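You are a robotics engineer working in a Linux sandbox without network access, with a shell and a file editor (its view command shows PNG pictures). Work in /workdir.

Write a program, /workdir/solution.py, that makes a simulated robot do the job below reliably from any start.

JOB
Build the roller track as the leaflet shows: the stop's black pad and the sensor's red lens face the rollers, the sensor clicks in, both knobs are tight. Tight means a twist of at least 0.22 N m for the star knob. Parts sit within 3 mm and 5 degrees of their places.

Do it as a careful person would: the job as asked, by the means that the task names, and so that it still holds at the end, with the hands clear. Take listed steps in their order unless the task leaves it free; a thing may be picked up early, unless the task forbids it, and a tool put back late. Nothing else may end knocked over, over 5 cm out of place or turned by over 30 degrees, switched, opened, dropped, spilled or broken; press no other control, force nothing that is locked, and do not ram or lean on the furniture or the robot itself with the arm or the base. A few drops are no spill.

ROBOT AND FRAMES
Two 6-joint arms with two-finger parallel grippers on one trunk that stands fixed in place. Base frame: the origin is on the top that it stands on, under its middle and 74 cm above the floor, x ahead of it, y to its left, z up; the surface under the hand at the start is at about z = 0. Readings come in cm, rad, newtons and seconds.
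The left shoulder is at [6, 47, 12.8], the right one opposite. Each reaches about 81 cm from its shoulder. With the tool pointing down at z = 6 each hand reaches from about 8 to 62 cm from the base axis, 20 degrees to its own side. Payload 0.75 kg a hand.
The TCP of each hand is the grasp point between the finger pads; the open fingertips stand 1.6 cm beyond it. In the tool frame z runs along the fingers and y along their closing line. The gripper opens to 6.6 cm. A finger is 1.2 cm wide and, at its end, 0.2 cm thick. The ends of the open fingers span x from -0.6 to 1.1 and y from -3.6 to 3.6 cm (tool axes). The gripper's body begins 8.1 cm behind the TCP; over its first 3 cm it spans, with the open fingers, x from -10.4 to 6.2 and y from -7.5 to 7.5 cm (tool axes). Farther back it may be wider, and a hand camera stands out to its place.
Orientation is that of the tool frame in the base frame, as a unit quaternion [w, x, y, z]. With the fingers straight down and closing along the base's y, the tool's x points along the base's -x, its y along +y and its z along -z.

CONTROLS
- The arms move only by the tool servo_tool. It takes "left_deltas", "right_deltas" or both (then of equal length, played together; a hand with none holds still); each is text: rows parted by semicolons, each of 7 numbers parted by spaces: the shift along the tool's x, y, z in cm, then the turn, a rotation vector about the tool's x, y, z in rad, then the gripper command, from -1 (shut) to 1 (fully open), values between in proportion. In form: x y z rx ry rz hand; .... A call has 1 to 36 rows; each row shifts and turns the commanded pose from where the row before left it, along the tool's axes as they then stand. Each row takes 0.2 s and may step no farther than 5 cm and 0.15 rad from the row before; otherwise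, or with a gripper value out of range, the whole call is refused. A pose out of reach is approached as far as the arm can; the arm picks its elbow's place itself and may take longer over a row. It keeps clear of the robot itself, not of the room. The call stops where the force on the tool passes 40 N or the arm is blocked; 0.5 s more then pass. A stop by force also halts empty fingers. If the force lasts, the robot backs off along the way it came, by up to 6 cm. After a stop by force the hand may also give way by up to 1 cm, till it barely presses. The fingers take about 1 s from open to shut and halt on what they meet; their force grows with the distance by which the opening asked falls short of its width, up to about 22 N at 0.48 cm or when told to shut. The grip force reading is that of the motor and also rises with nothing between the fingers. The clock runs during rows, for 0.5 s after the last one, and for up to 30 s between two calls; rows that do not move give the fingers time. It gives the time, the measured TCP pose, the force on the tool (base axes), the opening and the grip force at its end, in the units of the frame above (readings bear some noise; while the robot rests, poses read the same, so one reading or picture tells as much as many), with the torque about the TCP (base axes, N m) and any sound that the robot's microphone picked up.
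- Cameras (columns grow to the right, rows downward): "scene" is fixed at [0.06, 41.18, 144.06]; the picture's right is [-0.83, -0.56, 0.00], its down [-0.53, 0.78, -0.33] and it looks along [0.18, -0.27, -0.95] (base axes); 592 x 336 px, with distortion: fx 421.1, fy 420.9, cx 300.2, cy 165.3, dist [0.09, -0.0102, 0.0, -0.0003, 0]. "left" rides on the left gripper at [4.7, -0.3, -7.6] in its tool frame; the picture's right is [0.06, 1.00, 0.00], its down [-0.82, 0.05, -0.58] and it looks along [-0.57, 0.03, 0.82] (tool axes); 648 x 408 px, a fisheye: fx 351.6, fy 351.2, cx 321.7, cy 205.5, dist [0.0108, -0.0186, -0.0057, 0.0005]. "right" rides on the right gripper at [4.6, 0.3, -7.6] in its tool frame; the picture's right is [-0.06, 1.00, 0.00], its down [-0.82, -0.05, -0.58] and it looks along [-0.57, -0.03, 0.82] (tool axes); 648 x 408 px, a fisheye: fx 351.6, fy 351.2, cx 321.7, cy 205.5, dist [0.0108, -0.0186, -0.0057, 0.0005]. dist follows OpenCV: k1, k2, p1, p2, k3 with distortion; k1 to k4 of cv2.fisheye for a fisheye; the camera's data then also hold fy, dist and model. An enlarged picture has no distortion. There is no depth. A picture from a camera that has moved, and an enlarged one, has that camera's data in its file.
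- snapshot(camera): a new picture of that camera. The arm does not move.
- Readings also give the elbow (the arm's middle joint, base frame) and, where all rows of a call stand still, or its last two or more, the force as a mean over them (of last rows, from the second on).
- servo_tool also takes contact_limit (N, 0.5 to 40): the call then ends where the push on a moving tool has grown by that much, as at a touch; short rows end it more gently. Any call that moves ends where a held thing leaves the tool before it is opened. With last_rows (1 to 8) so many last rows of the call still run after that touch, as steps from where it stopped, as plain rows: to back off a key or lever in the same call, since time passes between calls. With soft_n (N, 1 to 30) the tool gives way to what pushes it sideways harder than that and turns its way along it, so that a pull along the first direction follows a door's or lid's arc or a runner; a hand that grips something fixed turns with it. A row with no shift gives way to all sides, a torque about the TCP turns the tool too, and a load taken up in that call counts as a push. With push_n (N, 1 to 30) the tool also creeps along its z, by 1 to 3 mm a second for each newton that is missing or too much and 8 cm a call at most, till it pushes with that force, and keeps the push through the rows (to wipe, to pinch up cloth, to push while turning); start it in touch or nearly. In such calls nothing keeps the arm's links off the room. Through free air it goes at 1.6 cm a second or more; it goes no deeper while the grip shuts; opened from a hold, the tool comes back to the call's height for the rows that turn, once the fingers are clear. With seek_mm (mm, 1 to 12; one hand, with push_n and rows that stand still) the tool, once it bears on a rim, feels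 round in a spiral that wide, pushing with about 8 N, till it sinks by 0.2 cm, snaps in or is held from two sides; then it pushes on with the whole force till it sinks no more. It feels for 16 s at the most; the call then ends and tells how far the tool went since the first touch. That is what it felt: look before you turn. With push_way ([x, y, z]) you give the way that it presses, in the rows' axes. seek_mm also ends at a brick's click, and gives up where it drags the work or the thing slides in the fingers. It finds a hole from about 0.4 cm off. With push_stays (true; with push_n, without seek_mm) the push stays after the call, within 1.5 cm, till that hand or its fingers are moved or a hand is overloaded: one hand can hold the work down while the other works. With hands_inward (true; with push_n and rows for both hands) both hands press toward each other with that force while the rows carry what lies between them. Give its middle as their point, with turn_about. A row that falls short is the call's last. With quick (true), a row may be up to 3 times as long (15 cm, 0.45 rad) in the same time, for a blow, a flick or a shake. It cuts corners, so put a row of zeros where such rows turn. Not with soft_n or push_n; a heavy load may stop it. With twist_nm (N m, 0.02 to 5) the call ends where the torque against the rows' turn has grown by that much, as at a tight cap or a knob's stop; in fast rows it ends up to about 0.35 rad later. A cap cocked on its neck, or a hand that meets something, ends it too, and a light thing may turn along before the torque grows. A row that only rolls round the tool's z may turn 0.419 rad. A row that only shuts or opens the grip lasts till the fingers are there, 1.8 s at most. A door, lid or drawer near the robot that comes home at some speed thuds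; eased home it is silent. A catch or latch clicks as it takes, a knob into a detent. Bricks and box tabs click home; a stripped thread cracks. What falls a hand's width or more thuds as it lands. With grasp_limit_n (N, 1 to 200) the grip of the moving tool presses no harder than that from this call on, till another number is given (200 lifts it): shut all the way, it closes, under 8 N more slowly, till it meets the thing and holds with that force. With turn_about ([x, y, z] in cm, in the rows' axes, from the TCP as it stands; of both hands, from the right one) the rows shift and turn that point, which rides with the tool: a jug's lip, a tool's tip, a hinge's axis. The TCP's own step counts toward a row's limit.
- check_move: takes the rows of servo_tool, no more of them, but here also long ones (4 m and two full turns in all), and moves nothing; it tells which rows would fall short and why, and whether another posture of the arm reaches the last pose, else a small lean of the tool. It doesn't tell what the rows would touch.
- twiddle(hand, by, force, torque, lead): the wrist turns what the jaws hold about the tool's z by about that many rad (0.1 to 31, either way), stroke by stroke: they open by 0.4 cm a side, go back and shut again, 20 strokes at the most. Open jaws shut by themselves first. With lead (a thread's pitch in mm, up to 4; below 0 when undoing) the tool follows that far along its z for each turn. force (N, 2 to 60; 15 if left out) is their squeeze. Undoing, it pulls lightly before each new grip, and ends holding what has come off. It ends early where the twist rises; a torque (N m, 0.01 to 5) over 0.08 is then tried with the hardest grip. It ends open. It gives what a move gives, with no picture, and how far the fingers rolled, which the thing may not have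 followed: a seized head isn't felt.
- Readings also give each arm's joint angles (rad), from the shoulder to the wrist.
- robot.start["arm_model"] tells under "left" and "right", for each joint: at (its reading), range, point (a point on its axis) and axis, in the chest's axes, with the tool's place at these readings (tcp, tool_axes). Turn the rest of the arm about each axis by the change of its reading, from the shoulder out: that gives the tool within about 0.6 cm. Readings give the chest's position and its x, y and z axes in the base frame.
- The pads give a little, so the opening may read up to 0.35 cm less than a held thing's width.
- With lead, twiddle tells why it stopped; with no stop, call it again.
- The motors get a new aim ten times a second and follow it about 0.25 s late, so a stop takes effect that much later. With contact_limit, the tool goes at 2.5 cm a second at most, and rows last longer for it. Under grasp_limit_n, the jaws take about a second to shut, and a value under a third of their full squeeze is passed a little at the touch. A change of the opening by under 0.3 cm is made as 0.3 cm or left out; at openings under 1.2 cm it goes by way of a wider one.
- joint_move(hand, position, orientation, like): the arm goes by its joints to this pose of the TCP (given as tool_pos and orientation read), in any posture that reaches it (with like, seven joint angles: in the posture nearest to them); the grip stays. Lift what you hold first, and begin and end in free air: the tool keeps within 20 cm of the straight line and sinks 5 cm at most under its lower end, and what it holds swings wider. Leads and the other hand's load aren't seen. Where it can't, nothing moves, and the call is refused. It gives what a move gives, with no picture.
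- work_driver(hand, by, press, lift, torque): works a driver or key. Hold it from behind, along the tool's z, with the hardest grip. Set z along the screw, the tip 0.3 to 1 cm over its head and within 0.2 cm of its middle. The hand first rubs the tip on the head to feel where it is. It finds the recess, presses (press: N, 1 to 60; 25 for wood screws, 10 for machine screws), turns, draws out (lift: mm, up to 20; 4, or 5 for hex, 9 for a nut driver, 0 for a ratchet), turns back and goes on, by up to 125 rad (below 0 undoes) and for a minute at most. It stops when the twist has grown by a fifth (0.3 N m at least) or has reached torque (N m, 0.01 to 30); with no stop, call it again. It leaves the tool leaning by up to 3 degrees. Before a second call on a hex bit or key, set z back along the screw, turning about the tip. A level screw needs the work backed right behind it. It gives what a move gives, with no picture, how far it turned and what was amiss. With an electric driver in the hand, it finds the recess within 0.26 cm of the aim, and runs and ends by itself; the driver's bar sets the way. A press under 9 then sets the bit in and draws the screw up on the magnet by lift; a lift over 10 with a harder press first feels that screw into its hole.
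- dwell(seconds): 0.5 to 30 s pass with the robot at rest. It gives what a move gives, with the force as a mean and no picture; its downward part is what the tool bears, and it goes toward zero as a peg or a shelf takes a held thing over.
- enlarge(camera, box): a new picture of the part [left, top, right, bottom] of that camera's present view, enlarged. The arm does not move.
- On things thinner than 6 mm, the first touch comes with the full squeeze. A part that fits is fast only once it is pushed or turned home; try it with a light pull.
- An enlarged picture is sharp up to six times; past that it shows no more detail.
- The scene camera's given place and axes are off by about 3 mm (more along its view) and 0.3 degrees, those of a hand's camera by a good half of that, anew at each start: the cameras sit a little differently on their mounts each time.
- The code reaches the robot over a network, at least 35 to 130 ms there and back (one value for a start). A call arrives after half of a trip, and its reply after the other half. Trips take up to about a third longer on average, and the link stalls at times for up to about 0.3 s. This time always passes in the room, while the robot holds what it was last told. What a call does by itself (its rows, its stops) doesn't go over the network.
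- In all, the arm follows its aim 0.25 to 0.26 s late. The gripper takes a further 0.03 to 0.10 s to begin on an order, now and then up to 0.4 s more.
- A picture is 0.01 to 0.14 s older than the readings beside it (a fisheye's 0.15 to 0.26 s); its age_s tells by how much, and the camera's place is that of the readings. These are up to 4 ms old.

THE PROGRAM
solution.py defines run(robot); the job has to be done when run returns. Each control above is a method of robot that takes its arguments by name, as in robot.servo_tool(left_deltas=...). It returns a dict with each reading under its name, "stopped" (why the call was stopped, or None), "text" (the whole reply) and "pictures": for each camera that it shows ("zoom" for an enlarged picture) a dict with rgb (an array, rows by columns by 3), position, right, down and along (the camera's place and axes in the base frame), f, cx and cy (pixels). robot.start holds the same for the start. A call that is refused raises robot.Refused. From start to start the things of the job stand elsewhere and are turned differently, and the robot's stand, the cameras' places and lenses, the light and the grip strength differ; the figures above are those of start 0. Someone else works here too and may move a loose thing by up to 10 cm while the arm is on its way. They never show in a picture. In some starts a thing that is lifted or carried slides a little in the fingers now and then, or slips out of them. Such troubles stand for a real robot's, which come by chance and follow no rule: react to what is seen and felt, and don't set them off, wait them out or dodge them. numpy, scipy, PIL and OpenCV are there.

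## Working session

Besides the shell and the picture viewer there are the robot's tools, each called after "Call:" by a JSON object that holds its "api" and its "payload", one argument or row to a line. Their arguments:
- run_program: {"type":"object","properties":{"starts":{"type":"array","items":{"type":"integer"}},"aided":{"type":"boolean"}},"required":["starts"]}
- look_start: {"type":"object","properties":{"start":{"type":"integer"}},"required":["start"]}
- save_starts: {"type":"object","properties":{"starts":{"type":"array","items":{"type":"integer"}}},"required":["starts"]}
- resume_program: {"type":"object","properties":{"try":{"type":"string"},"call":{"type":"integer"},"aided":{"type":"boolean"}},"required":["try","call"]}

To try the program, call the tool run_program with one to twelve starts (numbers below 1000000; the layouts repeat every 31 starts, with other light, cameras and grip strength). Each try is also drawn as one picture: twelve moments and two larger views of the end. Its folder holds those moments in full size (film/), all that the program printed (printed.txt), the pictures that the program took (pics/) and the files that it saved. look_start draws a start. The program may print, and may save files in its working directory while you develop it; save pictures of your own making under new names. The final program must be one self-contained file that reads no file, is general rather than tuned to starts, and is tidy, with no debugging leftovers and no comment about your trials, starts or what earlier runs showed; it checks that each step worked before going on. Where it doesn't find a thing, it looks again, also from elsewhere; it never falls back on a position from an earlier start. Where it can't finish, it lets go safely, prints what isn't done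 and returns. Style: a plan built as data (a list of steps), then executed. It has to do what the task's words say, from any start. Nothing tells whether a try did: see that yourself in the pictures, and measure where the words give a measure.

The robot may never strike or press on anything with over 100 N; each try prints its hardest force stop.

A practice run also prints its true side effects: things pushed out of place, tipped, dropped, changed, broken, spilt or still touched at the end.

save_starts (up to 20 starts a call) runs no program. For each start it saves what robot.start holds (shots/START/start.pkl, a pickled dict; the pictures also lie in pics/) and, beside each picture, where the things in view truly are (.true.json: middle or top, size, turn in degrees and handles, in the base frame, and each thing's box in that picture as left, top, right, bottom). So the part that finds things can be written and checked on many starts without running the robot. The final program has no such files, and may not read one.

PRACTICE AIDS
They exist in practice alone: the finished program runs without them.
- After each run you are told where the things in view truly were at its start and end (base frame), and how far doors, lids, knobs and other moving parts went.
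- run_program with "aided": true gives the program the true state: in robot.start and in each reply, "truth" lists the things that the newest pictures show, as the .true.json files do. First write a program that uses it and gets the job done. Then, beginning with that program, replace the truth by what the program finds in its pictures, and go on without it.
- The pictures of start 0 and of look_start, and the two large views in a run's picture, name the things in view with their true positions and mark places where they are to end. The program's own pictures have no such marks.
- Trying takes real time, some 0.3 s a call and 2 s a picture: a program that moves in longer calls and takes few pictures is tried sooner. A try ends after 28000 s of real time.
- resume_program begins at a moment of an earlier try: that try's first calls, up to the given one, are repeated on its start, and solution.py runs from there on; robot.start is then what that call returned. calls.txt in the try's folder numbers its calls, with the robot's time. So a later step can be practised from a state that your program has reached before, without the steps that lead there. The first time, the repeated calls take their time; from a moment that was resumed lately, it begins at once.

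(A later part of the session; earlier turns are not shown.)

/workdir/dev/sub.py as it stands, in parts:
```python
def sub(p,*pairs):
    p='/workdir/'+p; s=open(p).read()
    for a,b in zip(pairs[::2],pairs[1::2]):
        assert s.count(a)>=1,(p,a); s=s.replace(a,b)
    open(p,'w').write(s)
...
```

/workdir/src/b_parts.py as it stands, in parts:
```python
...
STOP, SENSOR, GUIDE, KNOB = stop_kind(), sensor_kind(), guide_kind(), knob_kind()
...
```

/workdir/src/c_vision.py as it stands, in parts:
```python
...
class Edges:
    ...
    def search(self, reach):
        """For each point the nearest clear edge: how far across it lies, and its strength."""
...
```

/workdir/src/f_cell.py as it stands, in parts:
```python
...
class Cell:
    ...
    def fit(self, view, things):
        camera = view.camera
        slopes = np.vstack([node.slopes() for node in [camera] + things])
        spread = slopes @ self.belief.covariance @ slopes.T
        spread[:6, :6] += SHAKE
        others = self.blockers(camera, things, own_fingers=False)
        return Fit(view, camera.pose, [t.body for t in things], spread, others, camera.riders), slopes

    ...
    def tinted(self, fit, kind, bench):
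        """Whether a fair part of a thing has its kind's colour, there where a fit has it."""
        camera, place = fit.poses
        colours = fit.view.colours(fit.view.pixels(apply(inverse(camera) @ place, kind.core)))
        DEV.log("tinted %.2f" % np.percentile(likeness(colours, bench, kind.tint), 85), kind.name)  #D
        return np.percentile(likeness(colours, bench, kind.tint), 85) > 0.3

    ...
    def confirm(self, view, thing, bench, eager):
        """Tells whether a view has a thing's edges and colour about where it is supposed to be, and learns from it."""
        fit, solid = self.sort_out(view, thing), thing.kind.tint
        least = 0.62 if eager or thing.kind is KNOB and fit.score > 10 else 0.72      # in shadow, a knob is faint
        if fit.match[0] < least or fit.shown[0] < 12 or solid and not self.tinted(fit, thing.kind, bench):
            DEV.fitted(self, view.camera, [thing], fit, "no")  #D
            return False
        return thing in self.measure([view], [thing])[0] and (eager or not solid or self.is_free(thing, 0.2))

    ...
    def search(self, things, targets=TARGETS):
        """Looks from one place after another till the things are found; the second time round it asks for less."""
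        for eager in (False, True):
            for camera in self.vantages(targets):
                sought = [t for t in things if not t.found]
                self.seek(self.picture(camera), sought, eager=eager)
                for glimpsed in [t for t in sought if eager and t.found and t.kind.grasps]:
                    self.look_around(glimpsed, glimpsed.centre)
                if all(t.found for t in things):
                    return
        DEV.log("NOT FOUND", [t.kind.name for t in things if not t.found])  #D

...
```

View /workdir/pics/b.png

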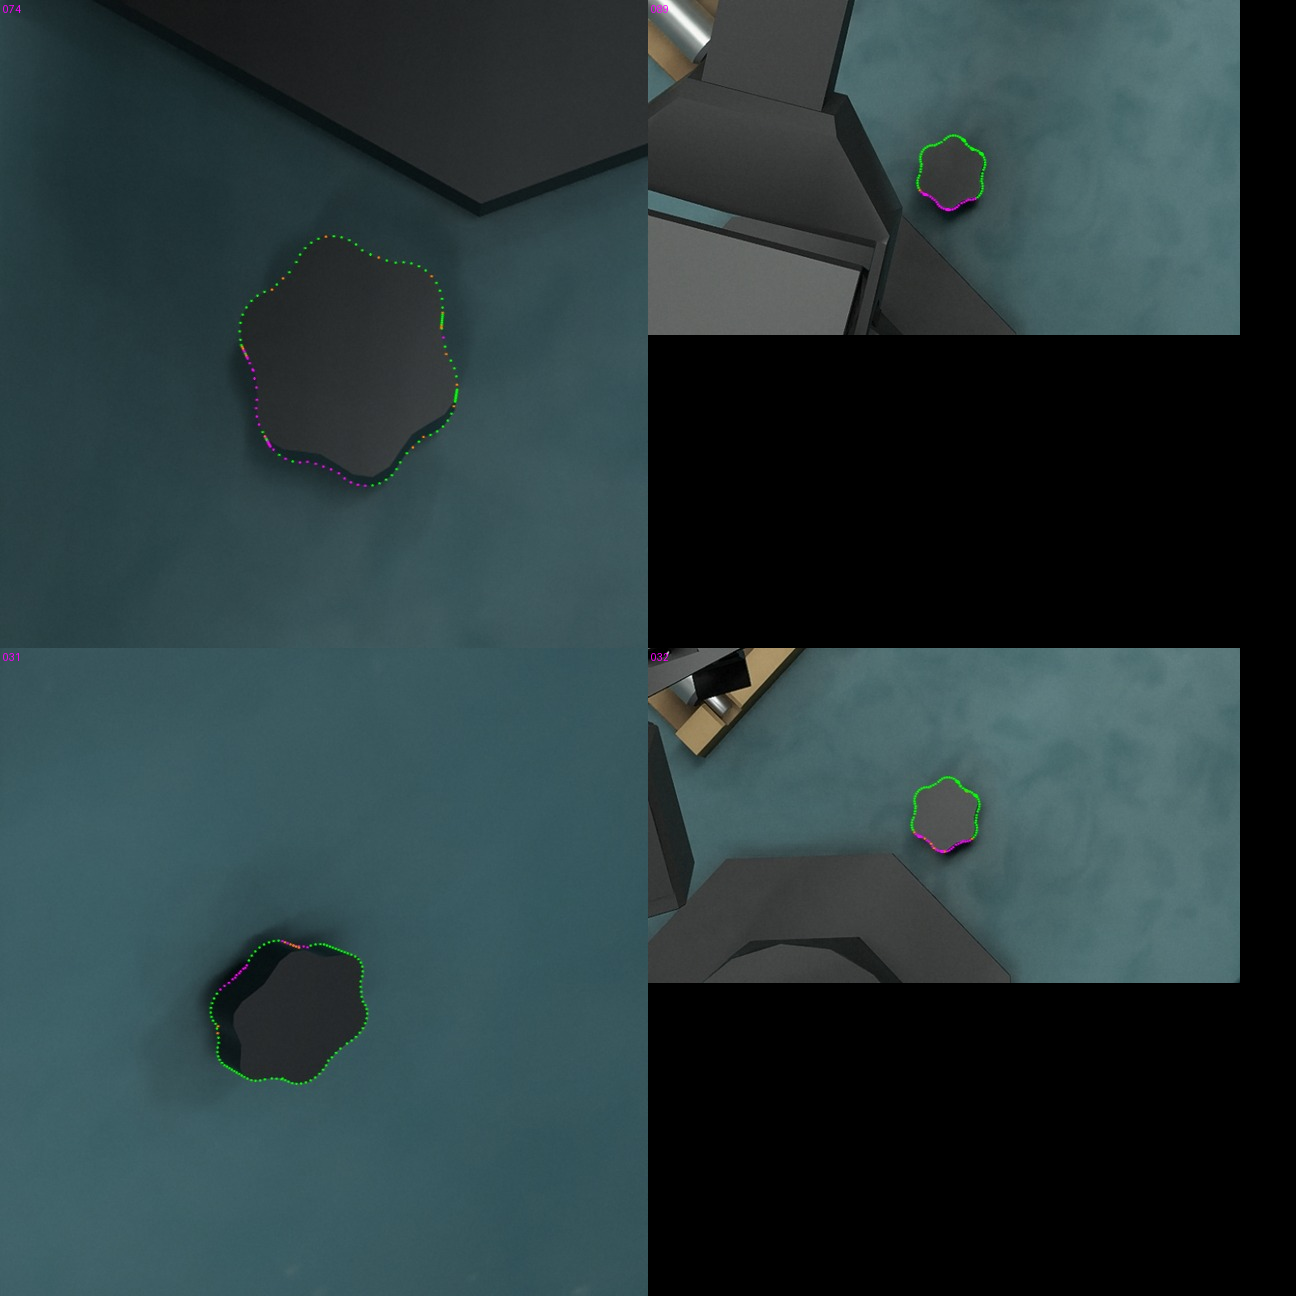

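View /workdir/pics/a.png

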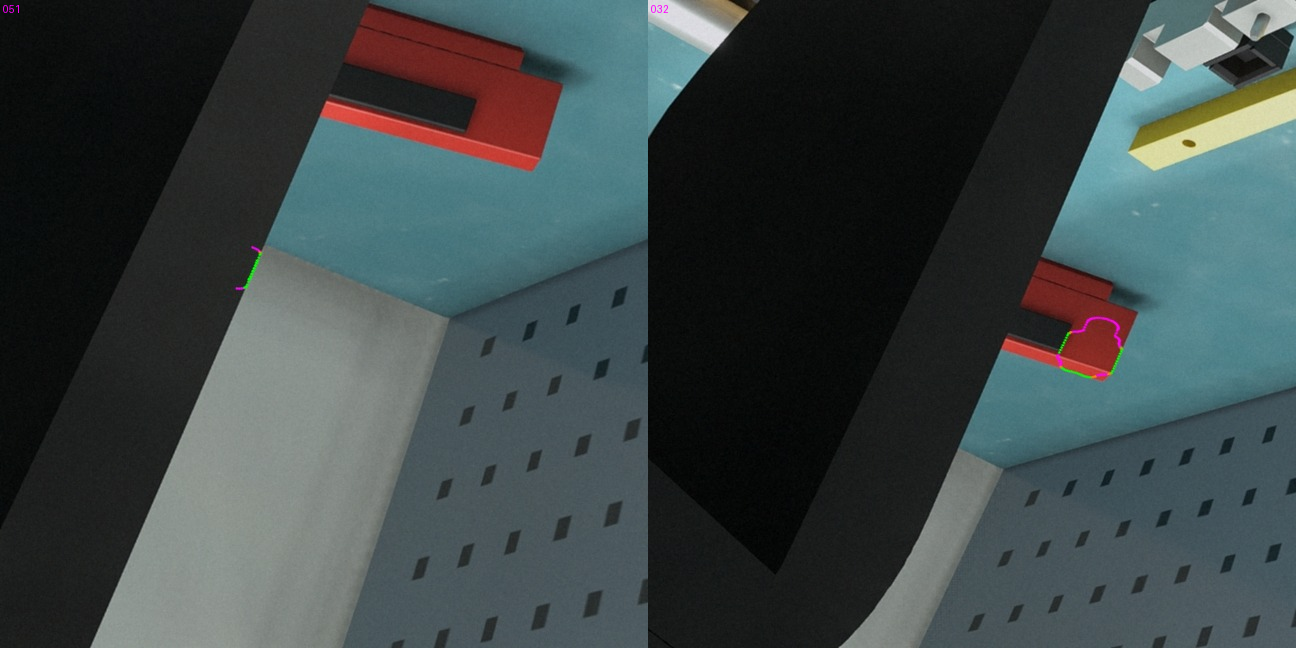

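```bash
cd /workdir; python3 - <<'E'
import re,glob,collections,numpy as np
acc=collections.defaultdict(list); ex=[]; rej=[]
for d in sorted(glob.glob('/workdir/runs/0[34]*/dev.log')):
    L=open(d).read().split('\n'); run=d.split('/')[-2]
    for i,l in enumerate(L[:-3]):
        m=re.match(r'(\d+)\|\d+ sort (.*?) \[(.*)\]',l)
        if m and ' tinted' in L[i+1] and ' no ' not in L[i+2]:
            s=max((float(a),float(b)) for a,b in re.findall(r"(-?[\d.]+)/([\d.]+)",m[3])); acc[m[2]].append((s,run,m[1]))
        elif m and m[2]=='star knob' and ' no ' in L[i+1]:
            s=max((float(a),float(b)) for a,b in re.findall(r"(-?[\d.]+)/([\d.]+)",m[3]))
            if s[0]>6 and s[1]>=.55: rej.append((s,run,m[1],[x for x in L[max(0,i-3):i] if 'sweep' in x][-1:]))
        if re.search(r'fit#\d+ guess .*star knob',l) and 'guess' not in L[i+2]:
            g=[x for x in L[i-5:i] if '  guess' in x][-4:]
            if g: ex.append((run,g[0][:70]))
for k,v in acc.items(): print(k,len(v),sorted(v)[:7])
for r in rej: print(r[:3],r[3] and r[3][0][-32:])
for e in ex: print(e)
E
```

```text
frame 31 [((183.3, 0.88), '045_start23', '7'), ((183.6, 0.88), '044_start23', '7'), ((193.9, 0.88), '034_start170', '7'), ((195.7, 0.89), '040_start193', '7'), ((209.6, 0.94), '045_start54', '7'), ((210.3, 0.94), '040_start197', '7'), ((214.5, 0.93), '033_start157', '7')]
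end stop 36 [((56.7, 0.91), '033_start159', '46'), ((64.6, 0.89), '034_start163', '45'), ((69.6, 0.97), '044_start22', '45'), ((70.2, 0.88), '040_start199', '44'), ((70.4, 0.93), '034_start165', '57'), ((71.1, 0.9), '034_start158', '45'), ((72.4, 0.83), '033_start166', '75')]
sensor 52 [((21.3, 0.94), '040_start199', '45'), ((23.3, 0.77), '034_start167', '44'), ((25.7, 0.88), '044_start23', '40'), ((25.7, 0.88), '045_start23', '40'), ((26.5, 0.78), '044_start22', '46'), ((28.2, 0.83), '040_start188', '45'), ((29.0, 0.87), '033_start169', '44')]
star knob 160 [((0.8, 0.76), '045_start85', '85'), ((6.2, 0.64), '040_start191', '1256'), ((8.4, 0.74), '040_start190', '1132'), ((9.2, 0.67), '044_start23', '1490'), ((10.1, 0.64), '044_start23', '317'), ((10.6, 0.67), '044_start23', '432'), ((11.2, 0.67), '033_start164', '1205')]
((7.7, 0.55), '033_start159', '902') ar knob 0.56 [17.13 -0.08  6.12]
((13.5, 0.71), '033_start162', '47')  star knob 0.73 [34.8 37.8  0. ]
((23.6, 0.6), '033_start162', '56')  star knob 0.78 [34.8 37.8  0. ]
((13.3, 0.7), '033_start162', '68')  star knob 0.73 [34.8 37.8  0. ]
((28.2, 0.6), '033_start164', '599') ar knob 0.61 [18.61  6.15  4.5 ]
((7.3, 0.55), '033_start164', '723') ar knob 0.58 [23.1  -2.05  6.12]
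((7.2, 0.55), '033_start164', '736') ar knob 0.59 [23.1  -2.05  6.12]
((7.4, 0.55), '033_start164', '749') ar knob 0.58 [23.1  -2.05  6.12]
((7.4, 0.56), '033_start164', '761') ar knob 0.59 [23.1  -2.05  6.12]
((7.9, 0.58), '033_start164', '771') ar knob 0.51 [39.9   5.06  3.86]
((6.8, 0.55), '033_start164', '775') ar knob 0.59 [23.1  -2.05  6.12]
((7.0, 0.55), '033_start164', '789') ar knob 0.59 [23.1  -2.05  6.12]
((7.4, 0.56), '033_start164', '814') ar knob 0.59 [23.1  -2.05  6.12]
((7.1, 0.55), '033_start164', '827') ar knob 0.59 [23.1  -2.05  6.12]
((7.3, 0.55), '033_start164', '855') ar knob 0.58 [23.1  -2.05  6.12]
((7.1, 0.56), '033_start164', '954') ar knob 0.59 [23.1  -2.05  6.12]
((7.3, 0.55), '033_start164', '967') ar knob 0.59 [23.1  -2.05  6.12]
((7.0, 0.55), '033_start164', '981') ar knob 0.59 [23.1  -2.05  6.12]
((7.3, 0.56), '033_start164', '997') ar knob 0.58 [23.1  -2.05  6.12]
((7.3, 0.56), '033_start164', '1009') ar knob 0.59 [23.1  -2.05  6.12]
((7.2, 0.55), '033_start164', '1021') ar knob 0.59 [23.1  -2.05  6.12]
((7.3, 0.56), '033_start164', '1033') ar knob 0.60 [23.1  -2.05  6.12]
((7.0, 0.55), '033_start164', '1045') ar knob 0.58 [23.1  -2.05  6.12]
((7.1, 0.55), '033_start164', '1057') ar knob 0.59 [23.1  -2.05  6.12]
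((7.1, 0.55), '033_start164', '1083') ar knob 0.58 [23.1  -2.05  6.12]
((7.3, 0.55), '033_start164', '1181') ar knob 0.58 [23.1  -2.05  6.12]
((7.2, 0.56), '033_start164', '1193') ar knob 0.59 [23.1  -2.05  6.12]
((6.9, 0.55), '033_start164', '1257') ar knob 0.59 [23.1  -2.05  6.12]
((7.0, 0.55), '033_start164', '1266') ar knob 0.59 [23.1  -2.05  6.12]
((8.1, 0.59), '033_start164', '1276') ar knob 0.50 [40.2   5.36  3.86]
((7.1, 0.55), '033_start164', '1280') ar knob 0.58 [23.1  -2.05  6.12]
((7.1, 0.56), '033_start164', '1292') ar knob 0.59 [23.1  -2.05  6.12]
((7.3, 0.56), '033_start164', '1303') ar knob 0.59 [23.1  -2.05  6.12]
((7.1, 0.55), '033_start164', '1316') ar knob 0.58 [23.1  -2.05  6.12]
((6.9, 0.55), '033_start164', '1344') ar knob 0.57 [23.1  -2.05  6.12]
((7.4, 0.56), '033_start164', '1358') ar knob 0.58 [23.1  -2.05  6.12]
((7.1, 0.55), '033_start164', '1455') ar knob 0.58 [23.1  -2.05  6.12]
((17.2, 0.57), '033_start164', '1476') knob 0.53 [ 61.33 -17.97   6.12]
((7.1, 0.56), '033_start164', '1477') ar knob 0.53 [63.18 -3.03  6.12]
((7.2, 0.56), '033_start164', '1482') ar knob 0.59 [23.1  -2.05  6.12]
((7.1, 0.55), '033_start164', '1496') ar knob 0.59 [23.1  -2.05  6.12]
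((6.9, 0.55), '033_start164', '1508') ar knob 0.58 [23.1  -2.05  6.12]
((7.2, 0.55), '033_start164', '1521') ar knob 0.59 [23.1  -2.05  6.12]
((7.5, 0.56), '033_start164', '1546') ar knob 0.58 [23.1  -2.05  6.12]
((7.4, 0.56), '033_start164', '1560') ar knob 0.59 [23.1  -2.05  6.12]
((7.4, 0.56), '033_start164', '1588') ar knob 0.58 [23.1  -2.05  6.12]
((6.9, 0.55), '033_start164', '1683') ar knob 0.59 [23.1  -2.05  6.12]
((7.0, 0.55), '033_start164', '1697') ar knob 0.59 [23.1  -2.05  6.12]
((7.1, 0.55), '033_start164', '1711') ar knob 0.59 [23.1  -2.05  6.12]
((6.9, 0.55), '033_start164', '1725') ar knob 0.59 [23.1  -2.05  6.12]
((8.0, 0.58), '033_start164', '1736') ar knob 0.51 [39.9   5.06  3.86]
((7.6, 0.56), '033_start164', '1738') ar knob 0.59 [23.1  -2.05  6.12]
((7.6, 0.56), '033_start164', '1749') ar knob 0.59 [23.1  -2.05  6.12]
((7.1, 0.55), '033_start164', '1763') ar knob 0.59 [23.1  -2.05  6.12]
((7.1, 0.55), '033_start164', '1773') ar knob 0.58 [23.1  -2.05  6.12]
((7.8, 0.57), '033_start164', '1787') ar knob 0.59 [23.1  -2.05  6.12]
((7.0, 0.56), '033_start164', '1803') ar knob 0.57 [23.1  -2.05  6.12]
((7.2, 0.55), '033_start164', '1816') ar knob 0.58 [23.1  -2.05  6.12]
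((6.9, 0.55), '033_start164', '1914') ar knob 0.59 [23.1  -2.05  6.12]
((7.1, 0.55), '033_start164', '1925') ar knob 0.59 [23.1  -2.05  6.12]
((7.4, 0.56), '033_start164', '1938') ar knob 0.58 [23.1  -2.05  6.12]
((7.3, 0.55), '033_start164', '1952') ar knob 0.59 [23.1  -2.05  6.12]
((8.1, 0.59), '033_start164', '1962') ar knob 0.50 [39.9   5.36  3.86]
((7.4, 0.56), '033_start164', '1964') ar knob 0.58 [23.1  -2.05  6.12]
((7.1, 0.55), '033_start164', '1978') ar knob 0.59 [23.1  -2.05  6.12]
((7.2, 0.55), '033_start164', '1989') ar knob 0.59 [23.1  -2.05  6.12]
((7.3, 0.55), '033_start164', '2015') ar knob 0.59 [23.1  -2.05  6.12]
((6.9, 0.55), '033_start164', '2030') ar knob 0.57 [23.1  -2.05  6.12]
((7.5, 0.56), '033_start164', '2043') ar knob 0.58 [23.1  -2.05  6.12]
((6.9, 0.55), '033_start164', '2141') ar knob 0.58 [23.1  -2.05  6.12]
((7.0, 0.55), '033_start164', '2155') ar knob 0.59 [23.1  -2.05  6.12]
((7.1, 0.55), '033_start164', '2170') ar knob 0.59 [23.1  -2.05  6.12]
((7.4, 0.56), '033_start164', '2185') ar knob 0.58 [23.1  -2.05  6.12]
((8.1, 0.57), '033_start164', '2192') ar knob 0.51 [39.6   5.36  3.86]
((7.2, 0.55), '033_start164', '2196') ar knob 0.58 [23.1  -2.05  6.12]
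((10.4, 0.57), '033_start164', '2217') ar knob 0.55 [20.   10.85  5.36]
((7.0, 0.55), '033_start164', '2232') ar knob 0.58 [23.1  -2.05  6.12]
((7.2, 0.55), '033_start164', '2245') ar knob 0.59 [23.1  -2.05  6.12]
((7.3, 0.55), '033_start164', '2261') ar knob 0.57 [23.1  -2.05  6.12]
((7.3, 0.56), '033_start164', '2275') ar knob 0.58 [23.1  -2.05  6.12]
((7.4, 0.56), '033_start164', '2375') ar knob 0.58 [23.1  -2.05  6.12]
((7.1, 0.56), '033_start164', '2404') ar knob 0.59 [23.1  -2.05  6.12]
((7.4, 0.56), '033_start164', '2417') ar knob 0.59 [23.1  -2.05  6.12]
((7.7, 0.58), '033_start164', '2429') ar knob 0.50 [39.9   5.36  3.86]
((7.1, 0.55), '033_start164', '2431') ar knob 0.59 [23.1  -2.05  6.12]
((7.3, 0.55), '033_start164', '2444') ar knob 0.58 [23.1  -2.05  6.12]
((10.0, 0.56), '033_start164', '2453') ar knob 0.56 [20.   10.85  5.36]
((7.5, 0.56), '033_start164', '2472') ar knob 0.59 [23.1  -2.05  6.12]
((7.0, 0.55), '033_start164', '2484') ar knob 0.59 [23.1  -2.05  6.12]
((6.9, 0.55), '033_start164', '2499') ar knob 0.58 [23.1  -2.05  6.12]
((7.3, 0.55), '033_start164', '2511') ar knob 0.58 [23.1  -2.05  6.12]
((7.0, 0.55), '033_start164', '2616') ar knob 0.59 [23.1  -2.05  6.12]
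((7.0, 0.55), '033_start164', '2631') ar knob 0.59 [23.1  -2.05  6.12]
((7.2, 0.56), '033_start164', '2645') ar knob 0.59 [23.1  -2.05  6.12]
((8.1, 0.58), '033_start164', '2655') ar knob 0.51 [39.9   5.06  3.86]
((7.5, 0.56), '033_start164', '2658') ar knob 0.59 [23.1  -2.05  6.12]
((10.1, 0.57), '033_start164', '2681') ar knob 0.56 [20.   10.85  5.36]
((7.1, 0.55), '033_start164', '2697') ar knob 0.58 [23.1  -2.05  6.12]
((7.3, 0.55), '033_start164', '2709') ar knob 0.59 [23.1  -2.05  6.12]
((7.2, 0.55), '033_start164', '2721') ar knob 0.57 [23.1  -2.05  6.12]
((7.0, 0.55), '033_start164', '2732') ar knob 0.57 [23.1  -2.05  6.12]
((7.3, 0.56), '033_start164', '2834') ar knob 0.59 [23.1  -2.05  6.12]
((7.1, 0.55), '033_start164', '2846') ar knob 0.59 [23.1  -2.05  6.12]
((7.0, 0.55), '033_start164', '2860') ar knob 0.59 [23.1  -2.05  6.12]
((7.7, 0.58), '033_start164', '2884') ar knob 0.50 [39.9   5.36  3.86]
((7.4, 0.56), '033_start164', '2886') ar knob 0.58 [23.1  -2.05  6.12]
((10.8, 0.58), '033_start164', '2911') ar knob 0.53 [20.   10.55  5.36]
((7.1, 0.55), '033_start164', '2913') ar knob 0.59 [23.1  -2.05  6.12]
((6.9, 0.55), '033_start164', '2925') ar knob 0.58 [23.1  -2.05  6.12]
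((7.4, 0.56), '033_start164', '2936') ar knob 0.59 [23.1  -2.05  6.12]
((12.4, 0.71), '033_start169', '594')  star knob 0.60 [41.1 39.9  0. ]
((10.0, 0.62), '033_start169', '880')  star knob 0.67 [18.3 43.2  0. ]
((8.9, 0.59), '033_start169', '887')  star knob 0.65 [18.3 43.2  0. ]
((8.8, 0.59), '033_start169', '898')  star knob 0.67 [18.3 43.2  0. ]
((9.1, 0.6), '033_start169', '905')  star knob 0.67 [18.3 43.2  0. ]
((8.3, 0.59), '033_start169', '915')  star knob 0.68 [18.3 43.2  0. ]
((8.9, 0.59), '033_start169', '923')  star knob 0.64 [18.3 43.2  0. ]
((9.4, 0.61), '033_start169', '931')  star knob 0.67 [18.3 43.2  0. ]
((18.7, 0.55), '033_start169', '937')  star knob 0.58 [18.6 44.4  0. ]
((7.7, 0.57), '033_start169', '939')  star knob 0.66 [18.3 43.2  0. ]
((9.1, 0.6), '033_start169', '950')  star knob 0.67 [18.3 43.2  0. ]
((9.0, 0.6), '033_start169', '960')  star knob 0.64 [18.3 43.2  0. ]
((8.7, 0.59), '033_start169', '969')  star knob 0.69 [18.3 43.2  0. ]
((8.4, 0.57), '033_start169', '975') ar knob 0.68 [18.47 39.62  5.36]
((26.6, 0.58), '040_start190', '657') ar knob 0.53 [17.03  1.    7.62]
((21.6, 0.55), '040_start190', '827') ar knob 0.56 [35.94 -2.06  5.36]
((24.1, 0.56), '040_start190', '830') ar knob 0.52 [35.04  0.34  5.36]
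((7.8, 0.55), '040_start190', '966') ar knob 0.68 [17.57 13.82  3.86]
((7.3, 0.56), '040_start190', '982') ar knob 0.67 [17.57 13.82  3.86]
((8.4, 0.57), '040_start190', '996') ar knob 0.67 [17.57 13.82  3.86]
((9.6, 0.59), '040_start190', '1012') ar knob 0.69 [17.57 13.82  3.86]
((9.3, 0.58), '040_start190', '1026') ar knob 0.67 [17.57 13.82  3.86]
((13.7, 0.61), '040_start190', '1105') ar knob 0.45 [ 9.78 -0.45  5.36]
((9.0, 0.58), '040_start190', '1178') ar knob 0.66 [17.57 13.82  3.86]
((8.8, 0.56), '040_start190', '1295') ar knob 0.67 [17.57 13.82  3.86]
((29.2, 0.62), '040_start190', '1418') ar knob 0.53 [59.54 -6.03  5.36]
((11.1, 0.62), '040_start191', '785') ar knob 0.73 [18.62 33.22  3.86]
((11.7, 0.62), '040_start191', '798') ar knob 0.74 [18.62 33.22  3.86]
((11.2, 0.61), '040_start191', '994') ar knob 0.73 [18.62 33.22  3.86]
((10.6, 0.6), '040_start191', '1008') ar knob 0.73 [18.62 33.22  3.86]
((12.9, 0.58), '040_start191', '1018') ar knob 0.51 [23.4  -0.94  2.36]
((11.4, 0.61), '040_start191', '1128') ar knob 0.73 [18.62 33.22  3.86]
((10.9, 0.61), '040_start191', '1252') ar knob 0.72 [18.62 33.22  3.86]
((25.5, 0.58), '040_start191', '1280') knob 0.51 [ 57.34 -12.7    4.62]
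((24.7, 0.59), '040_start191', '1482') knob 0.77 [ 55.99 -11.16   0.86]
((25.5, 0.59), '040_start191', '1681') knob 0.78 [ 49.46 -37.82   0.  ]
((34.4, 0.69), '040_start193', '57')  star knob 0.75 [34.5 37.8  0. ]
((20.8, 0.56), '040_start197', '642') ar knob 0.73 [46.91  8.22  3.86]
((13.4, 0.56), '040_start197', '898') knob 0.48 [ 57.64 -24.64   3.86]
((13.8, 0.6), '040_start197', '926') knob 0.43 [ 57.04 -21.9    2.36]
((38.5, 0.68), '044_start23', '121')  star knob 0.70 [10.5 33.6  0. ]
((17.3, 0.6), '044_start23', '263') knob 0.40 [ 49.22 -10.02   2.5 ]
((8.3, 0.58), '044_start23', '546') ar knob 0.47 [49.4  -7.56  3.12]
((29.0, 0.62), '044_start23', '774')  star knob 0.71 [10.2 33.6  2.5]
((6.6, 0.58), '044_start23', '952') ar knob 0.76 [33.3  54.26  3.86]
((6.8, 0.6), '044_start23', '955') ar knob 0.54 [62.12 22.28  5.36]
((6.7, 0.6), '044_start23', '1020') ar knob 0.54 [62.12 22.28  5.36]
((20.5, 0.57), '044_start23', '1045') ar knob 0.71 [34.88 52.03  3.12]
((33.8, 0.65), '044_start23', '1334')  star knob 0.71 [10.5 33.3  0. ]
((9.1, 0.57), '044_start23', '1393') ar knob 0.56 [62.   -3.24  4.62]
((6.9, 0.61), '044_start23', '1441') ar knob 0.54 [62.72 21.98  5.36]
((25.6, 0.59), '044_start23', '1519') ar knob 0.48 [60.36 -6.95  4.62]
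((8.0, 0.58), '045_start54', '47')  star knob 0.55 [10.2 33.   0. ]
((10.0, 0.63), '045_start54', '57')  star knob 0.56 [10.2 33.3  0. ]
((7.6, 0.58), '045_start54', '67')  star knob 0.54 [10.2 33.3  0. ]
((8.1, 0.58), '045_start54', '75')  star knob 0.55 [10.2 33.3  0. ]
((9.0, 0.6), '045_start54', '85')  star knob 0.54 [10.2 33.3  0. ]
((9.3, 0.61), '045_start54', '94')  star knob 0.56 [10.2 33.3  0. ]
((7.8, 0.58), '045_start54', '102')  star knob 0.54 [10.2 33.3  0. ]
((7.0, 0.56), '045_start54', '108')  star knob 0.55 [10.2 33.3  0. ]
((7.8, 0.58), '045_start54', '118')  star knob 0.55 [10.2 33.3  0. ]
((27.0, 0.6), '045_start54', '125')  star knob 0.66 [10.2 33.6  0. ]
((8.6, 0.6), '045_start54', '135')  star knob 0.54 [10.2 33.3  0. ]
('030_start68', '617|1057    guess 11 m0.45 n265 [19.89 17.35  4.34] up [ 0.02  1.   -0')
('030_start68', '628|1086    guess -2 m0.41 n376 [19.84 17.3   4.23] up [ 0.02  1.   -0')
('030_start68', '642|1126    guess 102 m0.67 n390 [28.74 18.63  7.54] up [0.02 0.   1. ')
('030_start69', '742|1274    guess 145 m0.78 n390 [12.13 -5.26  1.44] up [-0.    0.01  ')
('030_start69', '763|1331    guess 165 m0.81 n410 [10.09  3.75  1.54] up [-0.01  0.02  ')
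('030_start70', '106|242    guess 56 m0.63 n267 [42.47 50.98  2.19] up [ 0. -0. -1.] e[')
('033_start159', '740|1215    guess 174 m0.89 n356 [41.23 13.15  1.68] up [-0.46  0.89 -')
('033_start159', '932|1628    guess 200 m0.88 n425 [38.04 43.17  1.53] up [-0.27  0.96 -')
('033_start160', '715|1294    guess 196 m0.89 n402 [26.25 38.43  1.21] up [ 0. -0. -1.] ')
('033_start160', '905|1684    guess 195 m0.86 n426 [57.34 48.07  1.73] up [-0.15  0.99 -')
('033_start160', '933|1762    guess 195 m0.86 n426 [57.35 48.05  1.72] up [-0.15  0.99 -')
('033_start164', '1214|2135    guess -59 m0.10 n165 [39.96 -7.48  3.68] up [-0.17  0.33 ')
('033_start164', '2958|5884    guess 140 m0.76 n410 [19.99  7.46  7.56] up [-0. -0.  1.]')
('033_start164', '3033|6053    guess 136 m0.73 n418 [19.98  7.58  7.63] up [-0.01 -0.   ')
('033_start166', '601|1009    guess 151 m0.89 n312 [31.6  46.51  1.33] up [0. 0. 1.] e[ ')
('033_start166', '617|1066    guess 138 m0.76 n385 [32.21 29.29  1.87] up [ 0.   -0.01 -')
('033_start169', '611|1023    guess 107 m0.78 n294 [25.02 53.71  1.22] up [-0.   -0.01  ')
('033_start169', '629|1082    guess 24 m0.69 n100 [14.56 48.59  3.1 ] up [-0.23  0.97  0')
('033_start169', '669|1203    guess 109 m0.68 n391 [39.42 35.37  3.84] up [ 0.01 -0.    ')
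< truncated lines 197-230 >
...0.05  ')
('034_start163', '1426|3145    guess 36 m0.92 n73 [20.32 45.97  1.2 ] up [-0.04  0.04  1')
('034_start163', '1429|3171    guess 73 m0.92 n146 [20.34 45.89  1.12] up [-0.01 -0.01  ')
('034_start163', '1433|3186    guess 108 m0.89 n230 [20.32 45.83  1.12] up [-0.01 -0.01 ')
('034_start163', '1448|3235    guess 55 m0.84 n129 [20.36 45.87  1.29] up [-0.01 -0.03  ')
('034_start163', '1455|3275    guess 115 m0.85 n260 [20.36 45.85  1.29] up [-0.01 -0.03 ')
('034_start163', '1466|3313    guess 172 m0.85 n391 [20.34 45.83  1.29] up [-0.01 -0.03 ')
('034_start163', '1483|3360    guess 75 m0.94 n140 [53.07 46.16  1.37] up [-0.16  0.99 -')
('034_start163', '1486|3387    guess 140 m0.90 n282 [53.03 46.15  1.44] up [-0.16  0.99 ')
('034_start163', '1490|3399    guess 205 m0.89 n420 [53.04 46.14  1.45] up [-0.16  0.99 ')
('034_start168', '782|1411    guess 179 m0.83 n422 [43.23 47.    1.33] up [-0.  0.  1.] ')
('035_start163', '773|1413    guess 207 m0.90 n418 [53.03 46.15  1.44] up [-0.16  0.99 -')
('039_start163', '774|1410    guess 207 m0.90 n417 [53.05 46.14  1.42] up [-0.16  0.99 -')
('040_start186', '668|1158    guess 193 m0.89 n399 [32.19 54.03  1.85] up [-0.28  0.96  ')
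('040_start186', '701|1246    guess 163 m0.80 n416 [42.6  42.63  1.89] up [-0.4   0.92 -')
('040_start186', '735|1338    guess 188 m0.85 n420 [38.57 43.91  1.41] up [-0.  0. -1.] ')
('040_start186', '757|1417    guess 185 m0.84 n423 [43.78 44.56  1.42] up [-0.  0. -1.] ')
('040_start186', '816|1566    guess 195 m0.85 n433 [48.76 47.15  1.93] up [-0.19  0.98 -')
('040_start186', '956|1850    guess 182 m0.84 n420 [73.87 40.03  2.09] up [ 0.21  0.98 -')
('040_start186', '989|1935    guess 204 m0.88 n431 [52.4  45.41  1.47] up [ 0.01  0.01 -')
('040_start186', '1025|2039    guess 207 m0.88 n432 [51.39 44.51  1.45] up [ 0.01  0.   ')
('040_start186', '1058|2136    guess 179 m0.82 n425 [57.53 40.93  1.98] up [-0.16  0.99 ')
('040_start186', '1126|2277    guess 188 m0.88 n393 [54.92 55.93  1.88] up [-0.44  0.9  ')
('040_start190', '628|1103    guess 165 m0.81 n408 [12.04  8.67  1.59] up [0.06 0.84 0.5')
('040_start190', '668|1220    guess 148 m0.77 n405 [13.18  9.4   1.57] up [-0.22  0.82  ')
('040_start190', '704|1314    guess 161 m0.81 n403 [16.89 13.9   1.89] up [-0.   -0.01 -')
('040_start190', '727|1392    guess 174 m0.82 n424 [48.6  50.08  1.09] up [-0. -0.  1.] ')
('040_start190', '796|1557    guess -17 m0.38 n347 [ 31.72 -13.05   5.15] up [-0.42  0.8')
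('040_start190', '811|1617    guess -56 m0.17 n232 [ 31.23 -13.74   4.48] up [-0.18  0.8')
('040_start190', '1044|2102    guess 125 m0.83 n297 [16.93 13.9   1.89] up [-0.02  0.   ')
('040_start190', '1063|2168    guess 103 m0.77 n300 [16.88 13.9   1.97] up [ 0.    0.01 ')
('040_start190', '1079|2226    guess 69 m0.64 n333 [16.97 13.93  1.99] up [-0.01 -0.01 -')
('040_start190', '1096|2283    guess 88 m0.71 n306 [16.75 13.84  1.95] up [-0.    0.01 -')
('040_start190', '1120|2338    guess 45 m0.57 n300 [16.77 13.79  0.93] up [ 0.05 -0.02  ')
('040_start190', '1141|2389    guess -8 m0.37 n151 [62.62 -8.53  6.11] up [ 0.88  0.47 -')
('040_start190', '1203|2510    guess 106 m0.78 n298 [16.91 13.91  1.97] up [-0.01  0.01 ')
('040_start190', '1223|2567    guess 69 m0.63 n346 [16.85 13.93  2.09] up [-0.02  0.05 -')
('040_start190', '1241|2615    guess 118 m0.82 n298 [16.89 13.89  1.95] up [-0.01 -0.   ')
('040_start190', '1260|2664    guess 62 m0.61 n333 [16.75 13.81  2.  ] up [-0.01  0.   -')
('040_start190', '1284|2724    guess 63 m0.66 n263 [16.76 13.86  0.82] up [0. 0. 1.] e[-')
('040_start190', '1332|2835    guess 165 m0.81 n415 [15.6  12.53  1.73] up [ 0.01 -0.26 ')
('040_start190', '1397|2984    guess -33 m0.32 n364 [47.95 -9.97  1.91] up [-0.04 -0.04 ')
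('040_start190', '1412|3036    guess -30 m0.34 n349 [ 47.78 -10.12   1.02] up [-0.15 -0.')
('040_start190', '1429|3082    guess 148 m0.82 n361 [47.76 -9.62  1.51] up [0.51 0.68 0.')
('040_start190', '1471|3195    guess 78 m0.65 n368 [37.97 -2.88  4.84] up [0.44 0.63 0.6')
('040_start190', '1530|3334    guess 174 m0.83 n404 [ 42.09 -24.53   1.22] up [0.01 0.01')
('040_start191', '576|990    guess 200 m0.89 n412 [30.66 37.32  1.21] up [ 0.01  0.   -1')
('040_start191', '615|1111    guess 76 m0.76 n217 [17.28 33.9   1.13] up [-0.  0.  1.] e')
('040_start191', '633|1178    guess 78 m0.79 n208 [17.29 33.89  1.15] up [-0.01 -0.01  1')
('040_start191', '651|1240    guess 85 m0.81 n216 [17.28 33.91  1.16] up [ 0.   -0.01  1')
('040_start191', '666|1294    guess -27 m0.37 n393 [17.04 32.8   1.66] up [ 0.04 -0.03  ')
('040_start191', '681|1340    guess -27 m0.35 n368 [17.14 33.24  1.42] up [0.42 0.85 0.3')
('040_start191', '697|1386    guess -22 m0.38 n350 [17.12 33.12  1.5 ] up [0.45 0.82 0.3')
('040_start191', '819|1653    guess 78 m0.76 n230 [17.28 33.9   1.13] up [-0.    0.01  1')
('040_start191', '837|1722    guess 95 m0.81 n239 [17.28 33.91  1.15] up [-0.  0.  1.] e')
('040_start191', '855|1787    guess 97 m0.82 n238 [17.29 33.93  1.15] up [0.   0.01 1.  ')
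('040_start191', '871|1834    guess -7 m0.44 n349 [17.2  33.76  1.18] up [-0.  0.  1.] e')
('040_start191', '891|1881    guess -12 m0.40 n404 [17.03 32.3   1.92] up [ 0.05 -0.05  ')
('040_start191', '911|1954    guess 77 m0.74 n238 [17.28 33.93  1.18] up [0.   0.01 1.  ')
('040_start191', '929|2021    guess 116 m0.81 n288 [17.3  33.93  1.2 ] up [ 0. -0.  1.] ')
('040_start191', '947|2082    guess 46 m0.71 n165 [17.3  33.9   2.24] up [-0.    0.01 -1')
('040_start191', '964|2131    guess -30 m0.38 n402 [16.99 32.63  1.79] up [ 0.03 -0.06  ')
('040_start191', '985|2182    guess -9 m0.40 n383 [17.18 33.04  1.44] up [0.4  0.86 0.32')
('040_start191', '1032|2290    guess 70 m0.75 n211 [17.31 33.9   1.16] up [ 0.02 -0.04  ')
('040_start191', '1050|2349    guess 86 m0.74 n267 [17.27 33.9   1.18] up [-0.02 -0.01  ')
('040_start191', '1067|2399    guess 116 m0.80 n307 [17.3  33.93  1.2 ] up [0.03 0.01 1.')
('040_start191', '1084|2440    guess -48 m0.32 n399 [17.09 32.27  1.84] up [ 0.06 -0.05 ')
('040_start191', '1100|2472    guess -14 m0.38 n333 [17.14 33.28  1.26] up [0.42 0.84 0.')
('040_start191', '1116|2505    guess -57 m0.28 n385 [17.   32.62  1.87] up [0.41 0.84 0.')
('040_start191', '1149|2600    guess 80 m0.75 n252 [17.28 33.91  1.11] up [0. 0. 1.] e[-')
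('040_start191', '1167|2661    guess 94 m0.81 n235 [17.3  33.92  1.17] up [0. 0. 1.] e[-')
('040_start191', '1185|2718    guess 60 m0.73 n197 [17.3  33.92  2.26] up [-0.    0.02 -')
('040_start191', '1202|2761    guess -19 m0.40 n385 [17.01 32.79  1.65] up [ 0.02 -0.01 ')
('040_start191', '1226|2806    guess -48 m0.32 n416 [17.1  32.92  2.03] up [ 0.31  0.94 ')
('040_start191', '1265|2898    guess -49 m0.28 n366 [39.09 -5.87  6.16] up [-0.3   0.95 ')
('040_start191', '1311|2988    guess 10 m0.49 n138 [ 59.54 -11.75   2.45] up [-0.19  0.9')
('040_start191', '1350|3068    guess 168 m0.85 n377 [16.97 34.22  1.17] up [-0.    0.02 ')
('040_start191', '1390|3150    guess 181 m0.84 n413 [10.12  6.1   1.49] up [-0.    0.85 ')
('040_start191', '1429|3258    guess 163 m0.78 n430 [ 51.11 -39.93   1.63] up [-0.11  0.')
('040_start191', '1496|3389    guess 155 m0.79 n404 [ 55.38 -12.11   1.37] up [-0.    0.')
('040_start191', '1529|3498    guess 179 m0.83 n424 [ 43.61 -48.56   1.29] up [ 0.01  0.')
('040_start191', '1564|3578    guess 179 m0.83 n424 [ 44.1  -48.35   1.29] up [ 0.01  0.')
('040_start191', '1597|3661    guess 161 m0.80 n411 [ 54.73 -50.09   1.57] up [0.25 0.8 ')
('040_start191', '1658|3779    guess 171 m0.81 n421 [ 50.62 -37.58   1.32] up [ 0.    0.')
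('040_start191', '1695|3862    guess 156 m0.78 n419 [ 49.66 -37.7    1.32] up [ 0.  0. -')
('040_start197', '571|981    guess 118 m0.71 n389 [37.59 15.05  1.84] up [ 0.01 -0.   -1')
('040_start197', '618|1104    guess 150 m0.80 n388 [49.49  6.    1.48] up [-0.15  0.83  ')
('040_start197', '656|1194    guess 95 m0.80 n248 [49.47  5.97  1.5 ] up [-0.14  0.83  0')
('040_start197', '674|1252    guess 82 m0.62 n384 [29.   11.82  1.24] up [ 0. -0.  1.] e')
('040_start197', '693|1308    guess 87 m0.63 n384 [29.   11.83  1.21] up [ 0.   -0.01  1')
('040_start197', '707|1359    guess 138 m0.74 n408 [28.97 11.89  1.24] up [0.   0.01 1. ')
('040_start197', '746|1469    guess 13 m0.44 n380 [18.86 -5.81  5.26] up [-0.17  0.25 -0')
('040_start197', '764|1536    guess -5 m0.40 n368 [18.8  -6.2   4.46] up [-0.18 -0.27  0')
('040_start197', '782|1596    guess 1 m0.41 n388 [18.92 -6.21  4.61] up [-0.1  -0.2   0.')
('040_start197', '802|1662    guess 101 m0.69 n364 [18.81 -5.69  4.77] up [0.47 0.59 0.6')
('040_start197', '839|1771    guess 190 m0.88 n399 [ 66.12 -47.03   1.17] up [-0.01 -0. ')
('040_start197', '919|1936    guess 113 m0.92 n240 [ 66.11 -47.05   1.17] up [-0.01 -0. ')
('040_start197', '1035|2169    guess 168 m0.85 n385 [ 25.97 -26.59   1.67] up [ 0.8   0.')
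('040_start197', '1073|2252    guess 166 m0.84 n380 [ 27.75 -30.01   1.21] up [ 0.01 -0.')
('040_start197', '1091|2314    guess 210 m0.92 n412 [ 37.48 -28.33   1.21] up [ 0.01 -0.')
('040_start197', '1149|2434    guess 185 m0.84 n425 [ 56.65 -47.88   1.68] up [-0.18  0.')
('040_start197', '1184|2523    guess 174 m0.83 n411 [ 59.15 -47.01   1.16] up [-0.  0. -')
('040_start199', '477|742    guess 141 m0.75 n410 [37.09 34.75  1.53] up [0.32 0.78 0.54')
('040_start199', '642|1067    guess 194 m0.86 n422 [43.08 47.15  1.32] up [ 0. -0.  1.] ')
('040_start199', '674|1150    guess 202 m0.86 n441 [41.68 45.46  1.61] up [-0.24  0.81  ')
('040_start199', '705|1228    guess 177 m0.81 n431 [43.88 47.3   1.61] up [0.36 0.76 0.5')
('040_start199', '761|1355    guess 193 m0.85 n427 [55.56 44.03  1.33] up [ 0. -0.  1.] ')
('040_start199', '798|1435    guess 208 m0.89 n423 [51.8  40.19  1.3 ] up [ 0.01  0.   -')
('040_start199', '868|1596    guess 176 m0.89 n365 [47.27 17.21  1.66] up [-0.6   0.8  -')
('040_start199', '900|1678    guess 186 m0.87 n396 [56.82 24.98  1.28] up [-0.01  0.   -')
('040_start199', '933|1771    guess 191 m0.88 n396 [49.92 18.02  1.26] up [ 0.   -0.01 -')
('040_start199', '971|1872    guess 127 m0.74 n377 [46.5  20.84  1.51] up [0.34 0.77 0.5')
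('040_start201', '644|1139    guess 217 m0.93 n411 [47.14 28.14  1.19] up [-0.  0. -1.] ')
('040_start201', '754|1363    guess 208 m0.90 n423 [48.93  9.74  1.62] up [-0.08  1.   -')
('040_start201', '837|1528    guess 203 m0.91 n403 [48.71 10.24  1.63] up [ 0.25  0.97 -')
('044_start23', '186|334    guess 86 m0.74 n269 [35.03 54.58  2.48] up [-0. -0. -1.] ')
('044_start23', '204|392    guess 85 m0.71 n293 [34.98 54.55  2.48] up [-0.  0. -1.] ')
('044_start23', '222|440    guess 85 m0.73 n279 [35.01 54.56  2.53] up [ 0.03  0.02 -1.')
('044_start23', '240|490    guess -35 m0.34 n409 [61.05 -5.77  7.61] up [-0.43 -0.16 -0')
('044_start23', '272|562    guess 10 m0.46 n237 [48.48 -6.76  3.05] up [ 0.01  1.   -0.')
('044_start23', '289|594    guess 17 m0.56 n110 [62.51 -5.36  2.52] up [-0.2   0.97 -0.')
('044_start23', '327|670    guess 134 m0.93 n260 [35.02 54.53  1.37] up [ 0. -0.  1.] ')
('044_start23', '344|728    guess 88 m0.72 n291 [35.   54.54  2.48] up [-0.  0. -1.] ')
('044_start23', '362|778    guess 88 m0.72 n291 [35.01 54.55  2.5 ] up [ 0. -0. -1.] ')
('044_start23', '383|841    guess 129 m0.92 n261 [35.04 54.54  1.36] up [ 0. -0.  1.] ')
('044_start23', '403|899    guess 121 m0.86 n283 [34.97 54.53  1.41] up [-0.  0.  1.] ')
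('044_start23', '421|949    guess 85 m0.74 n272 [35.02 54.55  2.53] up [ 0.03  0.03 -1.')
('044_start23', '442|1008    guess 22 m0.50 n278 [35.04 54.49  2.54] up [-0.22 -0.04 -0')
('044_start23', '460|1066    guess 81 m0.69 n297 [34.98 54.53  2.48] up [ 0.    0.01 -1')
('044_start23', '478|1118    guess 87 m0.74 n272 [35.02 54.55  2.53] up [ 0.03  0.04 -1')
('044_start23', '499|1184    guess 129 m0.92 n260 [35.02 54.54  1.36] up [ 0. -0.  1.] ')
('044_start23', '518|1244    guess 93 m0.76 n288 [34.98 54.53  1.43] up [-0. -0.  1.] ')
('044_start23', '536|1294    guess 74 m0.70 n284 [35.   54.56  2.61] up [ 0.03  0.01 -1')
('044_start23', '558|1356    guess 77 m0.69 n287 [34.98 54.56  2.59] up [ 0.01 -0.01 -1')
('044_start23', '578|1415    guess 141 m0.92 n281 [34.98 54.52  1.38] up [-0. -0.  1.] ')
('044_start23', '592|1460    guess 138 m0.88 n296 [35.01 54.55  1.37] up [ 0.01 -0.02  ')
('044_start23', '615|1525    guess 23 m0.50 n282 [35.05 54.51  2.56] up [-0.21 -0.04 -0')
('044_start23', '633|1584    guess 130 m0.90 n280 [34.97 54.55  1.41] up [-0.  0.  1.] ')
('044_start23', '651|1633    guess 53 m0.61 n288 [35.01 54.6   2.52] up [-0.    0.02 -1')
('044_start23', '672|1695    guess 131 m0.92 n259 [35.03 54.56  1.36] up [ 0. -0.  1.] ')
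('044_start23', '687|1751    guess 86 m0.70 n297 [35.   54.54  2.43] up [ 0.   -0.01 -1')
('044_start23', '706|1802    guess 88 m0.74 n277 [35.02 54.57  2.49] up [ 0.03  0.03 -1')
('044_start23', '727|1868    guess 85 m0.74 n268 [35.02 54.55  2.47] up [-0. -0. -1.] ')
('044_start23', '738|1912    guess 101 m0.88 n210 [34.91 54.57  1.37] up [-0.   -0.01  ')
('044_start23', '749|1941    guess 164 m0.88 n340 [34.9  54.57  1.37] up [-0.   -0.01  ')
('044_start23', '768|2002    guess 36 m0.60 n286 [34.96 54.58  2.79] up [-0.   -0.03 -1')
('044_start23', '778|2023    guess 42 m0.87 n96 [34.98 54.55  2.44] up [-0.02 -0.   -1.')
('044_start23', '788|2061    guess 119 m0.92 n236 [35.12 54.57  1.43] up [ 0. -0.  1.] ')
('044_start23', '807|2119    guess 86 m0.72 n284 [34.99 54.54  2.5 ] up [ 0.01 -0.   -1')
('044_start23', '825|2170    guess 91 m0.75 n275 [35.03 54.56  2.54] up [ 0.03  0.02 -1')
('044_start23', '839|2220    guess 130 m0.92 n260 [35.04 54.54  1.39] up [ 0. -0.  1.] ')
('044_start23', '859|2280    guess 99 m0.78 n285 [34.99 54.56  1.45] up [-0.  0.  1.] ')
('044_start23', '876|2329    guess 46 m0.62 n283 [34.94 54.63  2.75] up [ 0.03  0.03 -1')
('044_start23', '899|2396    guess 89 m0.75 n268 [35.04 54.53  2.47] up [ 0. -0. -1.] ')
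('044_start23', '910|2435    guess 102 m0.89 n209 [34.91 54.57  1.35] up [-0.   -0.01  ')
('044_start23', '921|2463    guess 164 m0.89 n339 [34.91 54.56  1.35] up [-0.   -0.01  ')
('044_start23', '940|2524    guess 87 m0.73 n276 [35.02 54.56  2.57] up [ 0.03  0.03 -1')
('044_start23', '975|2616    guess 128 m0.91 n260 [35.04 54.54  1.39] up [ 0.   -0.01  ')
('044_start23', '990|2669    guess 80 m0.69 n297 [35.01 54.53  2.54] up [-0.01 -0.01 -1')
('044_start23', '1007|2716    guess 88 m0.75 n273 [35.05 54.56  2.55] up [ 0.03  0.03 -')
('044_start23', '1040|2826    guess 131 m0.92 n259 [35.03 54.56  1.38] up [ 0. -0.  1.]')
('044_start23', '1060|2884    guess 144 m0.91 n290 [34.99 54.54  1.41] up [ 0. -0.  1.]')
('044_start23', '1077|2938    guess 89 m0.75 n272 [35.03 54.57  2.54] up [ 0.02  0.03 -')
('044_start23', '1499|3669    guess -35 m0.29 n205 [48.62 -7.44  3.18] up [0.01 1.   0.')
('044_start23', '1515|3720    guess -19 m0.40 n243 [48.45 -7.51  3.41] up [-0.16  0.97 ')
('044_start23', '1595|3887    guess 111 m0.69 n389 [10.71 33.39  1.21] up [0.01 0.01 1.')
```

```bash
cd /workdir; python3 - <<'E'
exec(open('dev/sub.py').read())
sub('src/f_cell.py','''        least = 0.62 if eager or thing.kind is KNOB and fit.score > 10 else 0.72      # in shadow, a knob is faint
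        if fit.match[0] < least or fit.shown[0] < 12 or solid and not self.tinted(fit, thing.kind, bench):
''','''        least = 0.62 if eager else 0.55 if thing.kind is KNOB else 0.72     # a knob merges with its shadow
        if fit.match[0] < least or fit.score < 6 or solid and not self.tinted(fit, thing.kind, bench):
''','''for glimpsed in [t for t in sought if eager and t.found and t.kind.grasps]:''','''for glimpsed in [t for t in sought if (eager or t.tries) and t.found and t.kind.grasps]:''')
E
python3 - <<'E'
import re,glob,collections
acc=collections.defaultdict(list)
for d in sorted(glob.glob('/workdir/runs/0[34]*/dev.log')):
    L=open(d).read().split('\n'); run=d.split('/')[-2]
    for i,l in enumerate(L[:-3]):
        if ' tinted ' in l or ' sweep ' in l:
            m=re.match(r'(\d+)\|\d+ fit#\d+  \w+ z? x([\d.]+) ([a-z ]+) m([\d.]+) n(\d+) d\S+ *$',L[i+1])
            if m and m[3] not in('star knob',): acc[m[3]].append(round((float(m[4])-.4)*int(m[5])-.5*float(m[2])**2))
for k,v in acc.items(): print(k,len(v),sorted(v)[:8])
E
python3 dev/build.py 'steps=[]' most=190
```

```text
leaflet 54 [18, 24, 26, 32, 32, 33, 33, 33]
bench 54 [6, 9, 9, 10, 12, 12, 13, 14]
frame 7 [182, 182, 209, 221, 223, 224, 320]
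cradle 12 [105, 114, 118, 120, 127, 138, 139, 270]
brake roller 12 [45, 45, 46, 48, 50, 51, 53, 53]
steel roller 24 [33, 35, 40, 45, 46, 46, 48, 49]
guide rail 12 [107, 107, 117, 122, 125, 130, 145, 162]
end stop 6 [69, 84, 98, 100, 105, 231]
sensor 6 [25, 26, 27, 37, 38, 39]
2382 lines
```

```bash
cd /workdir; python3 - <<'E'
exec(open('dev/sub.py').read())
sub('src/f_cell.py','''        if fit.match[0] < least or fit.score < 6 or solid and not self.tinted(fit, thing.kind, bench):
''','''        if (fit.match[0] < least or fit.shown[0] < 12
                or solid and not (fit.score > 6 and self.tinted(fit, thing.kind, bench))):
''')
E
python3 dev/build.py most=760
```

```text
2383 lines
```

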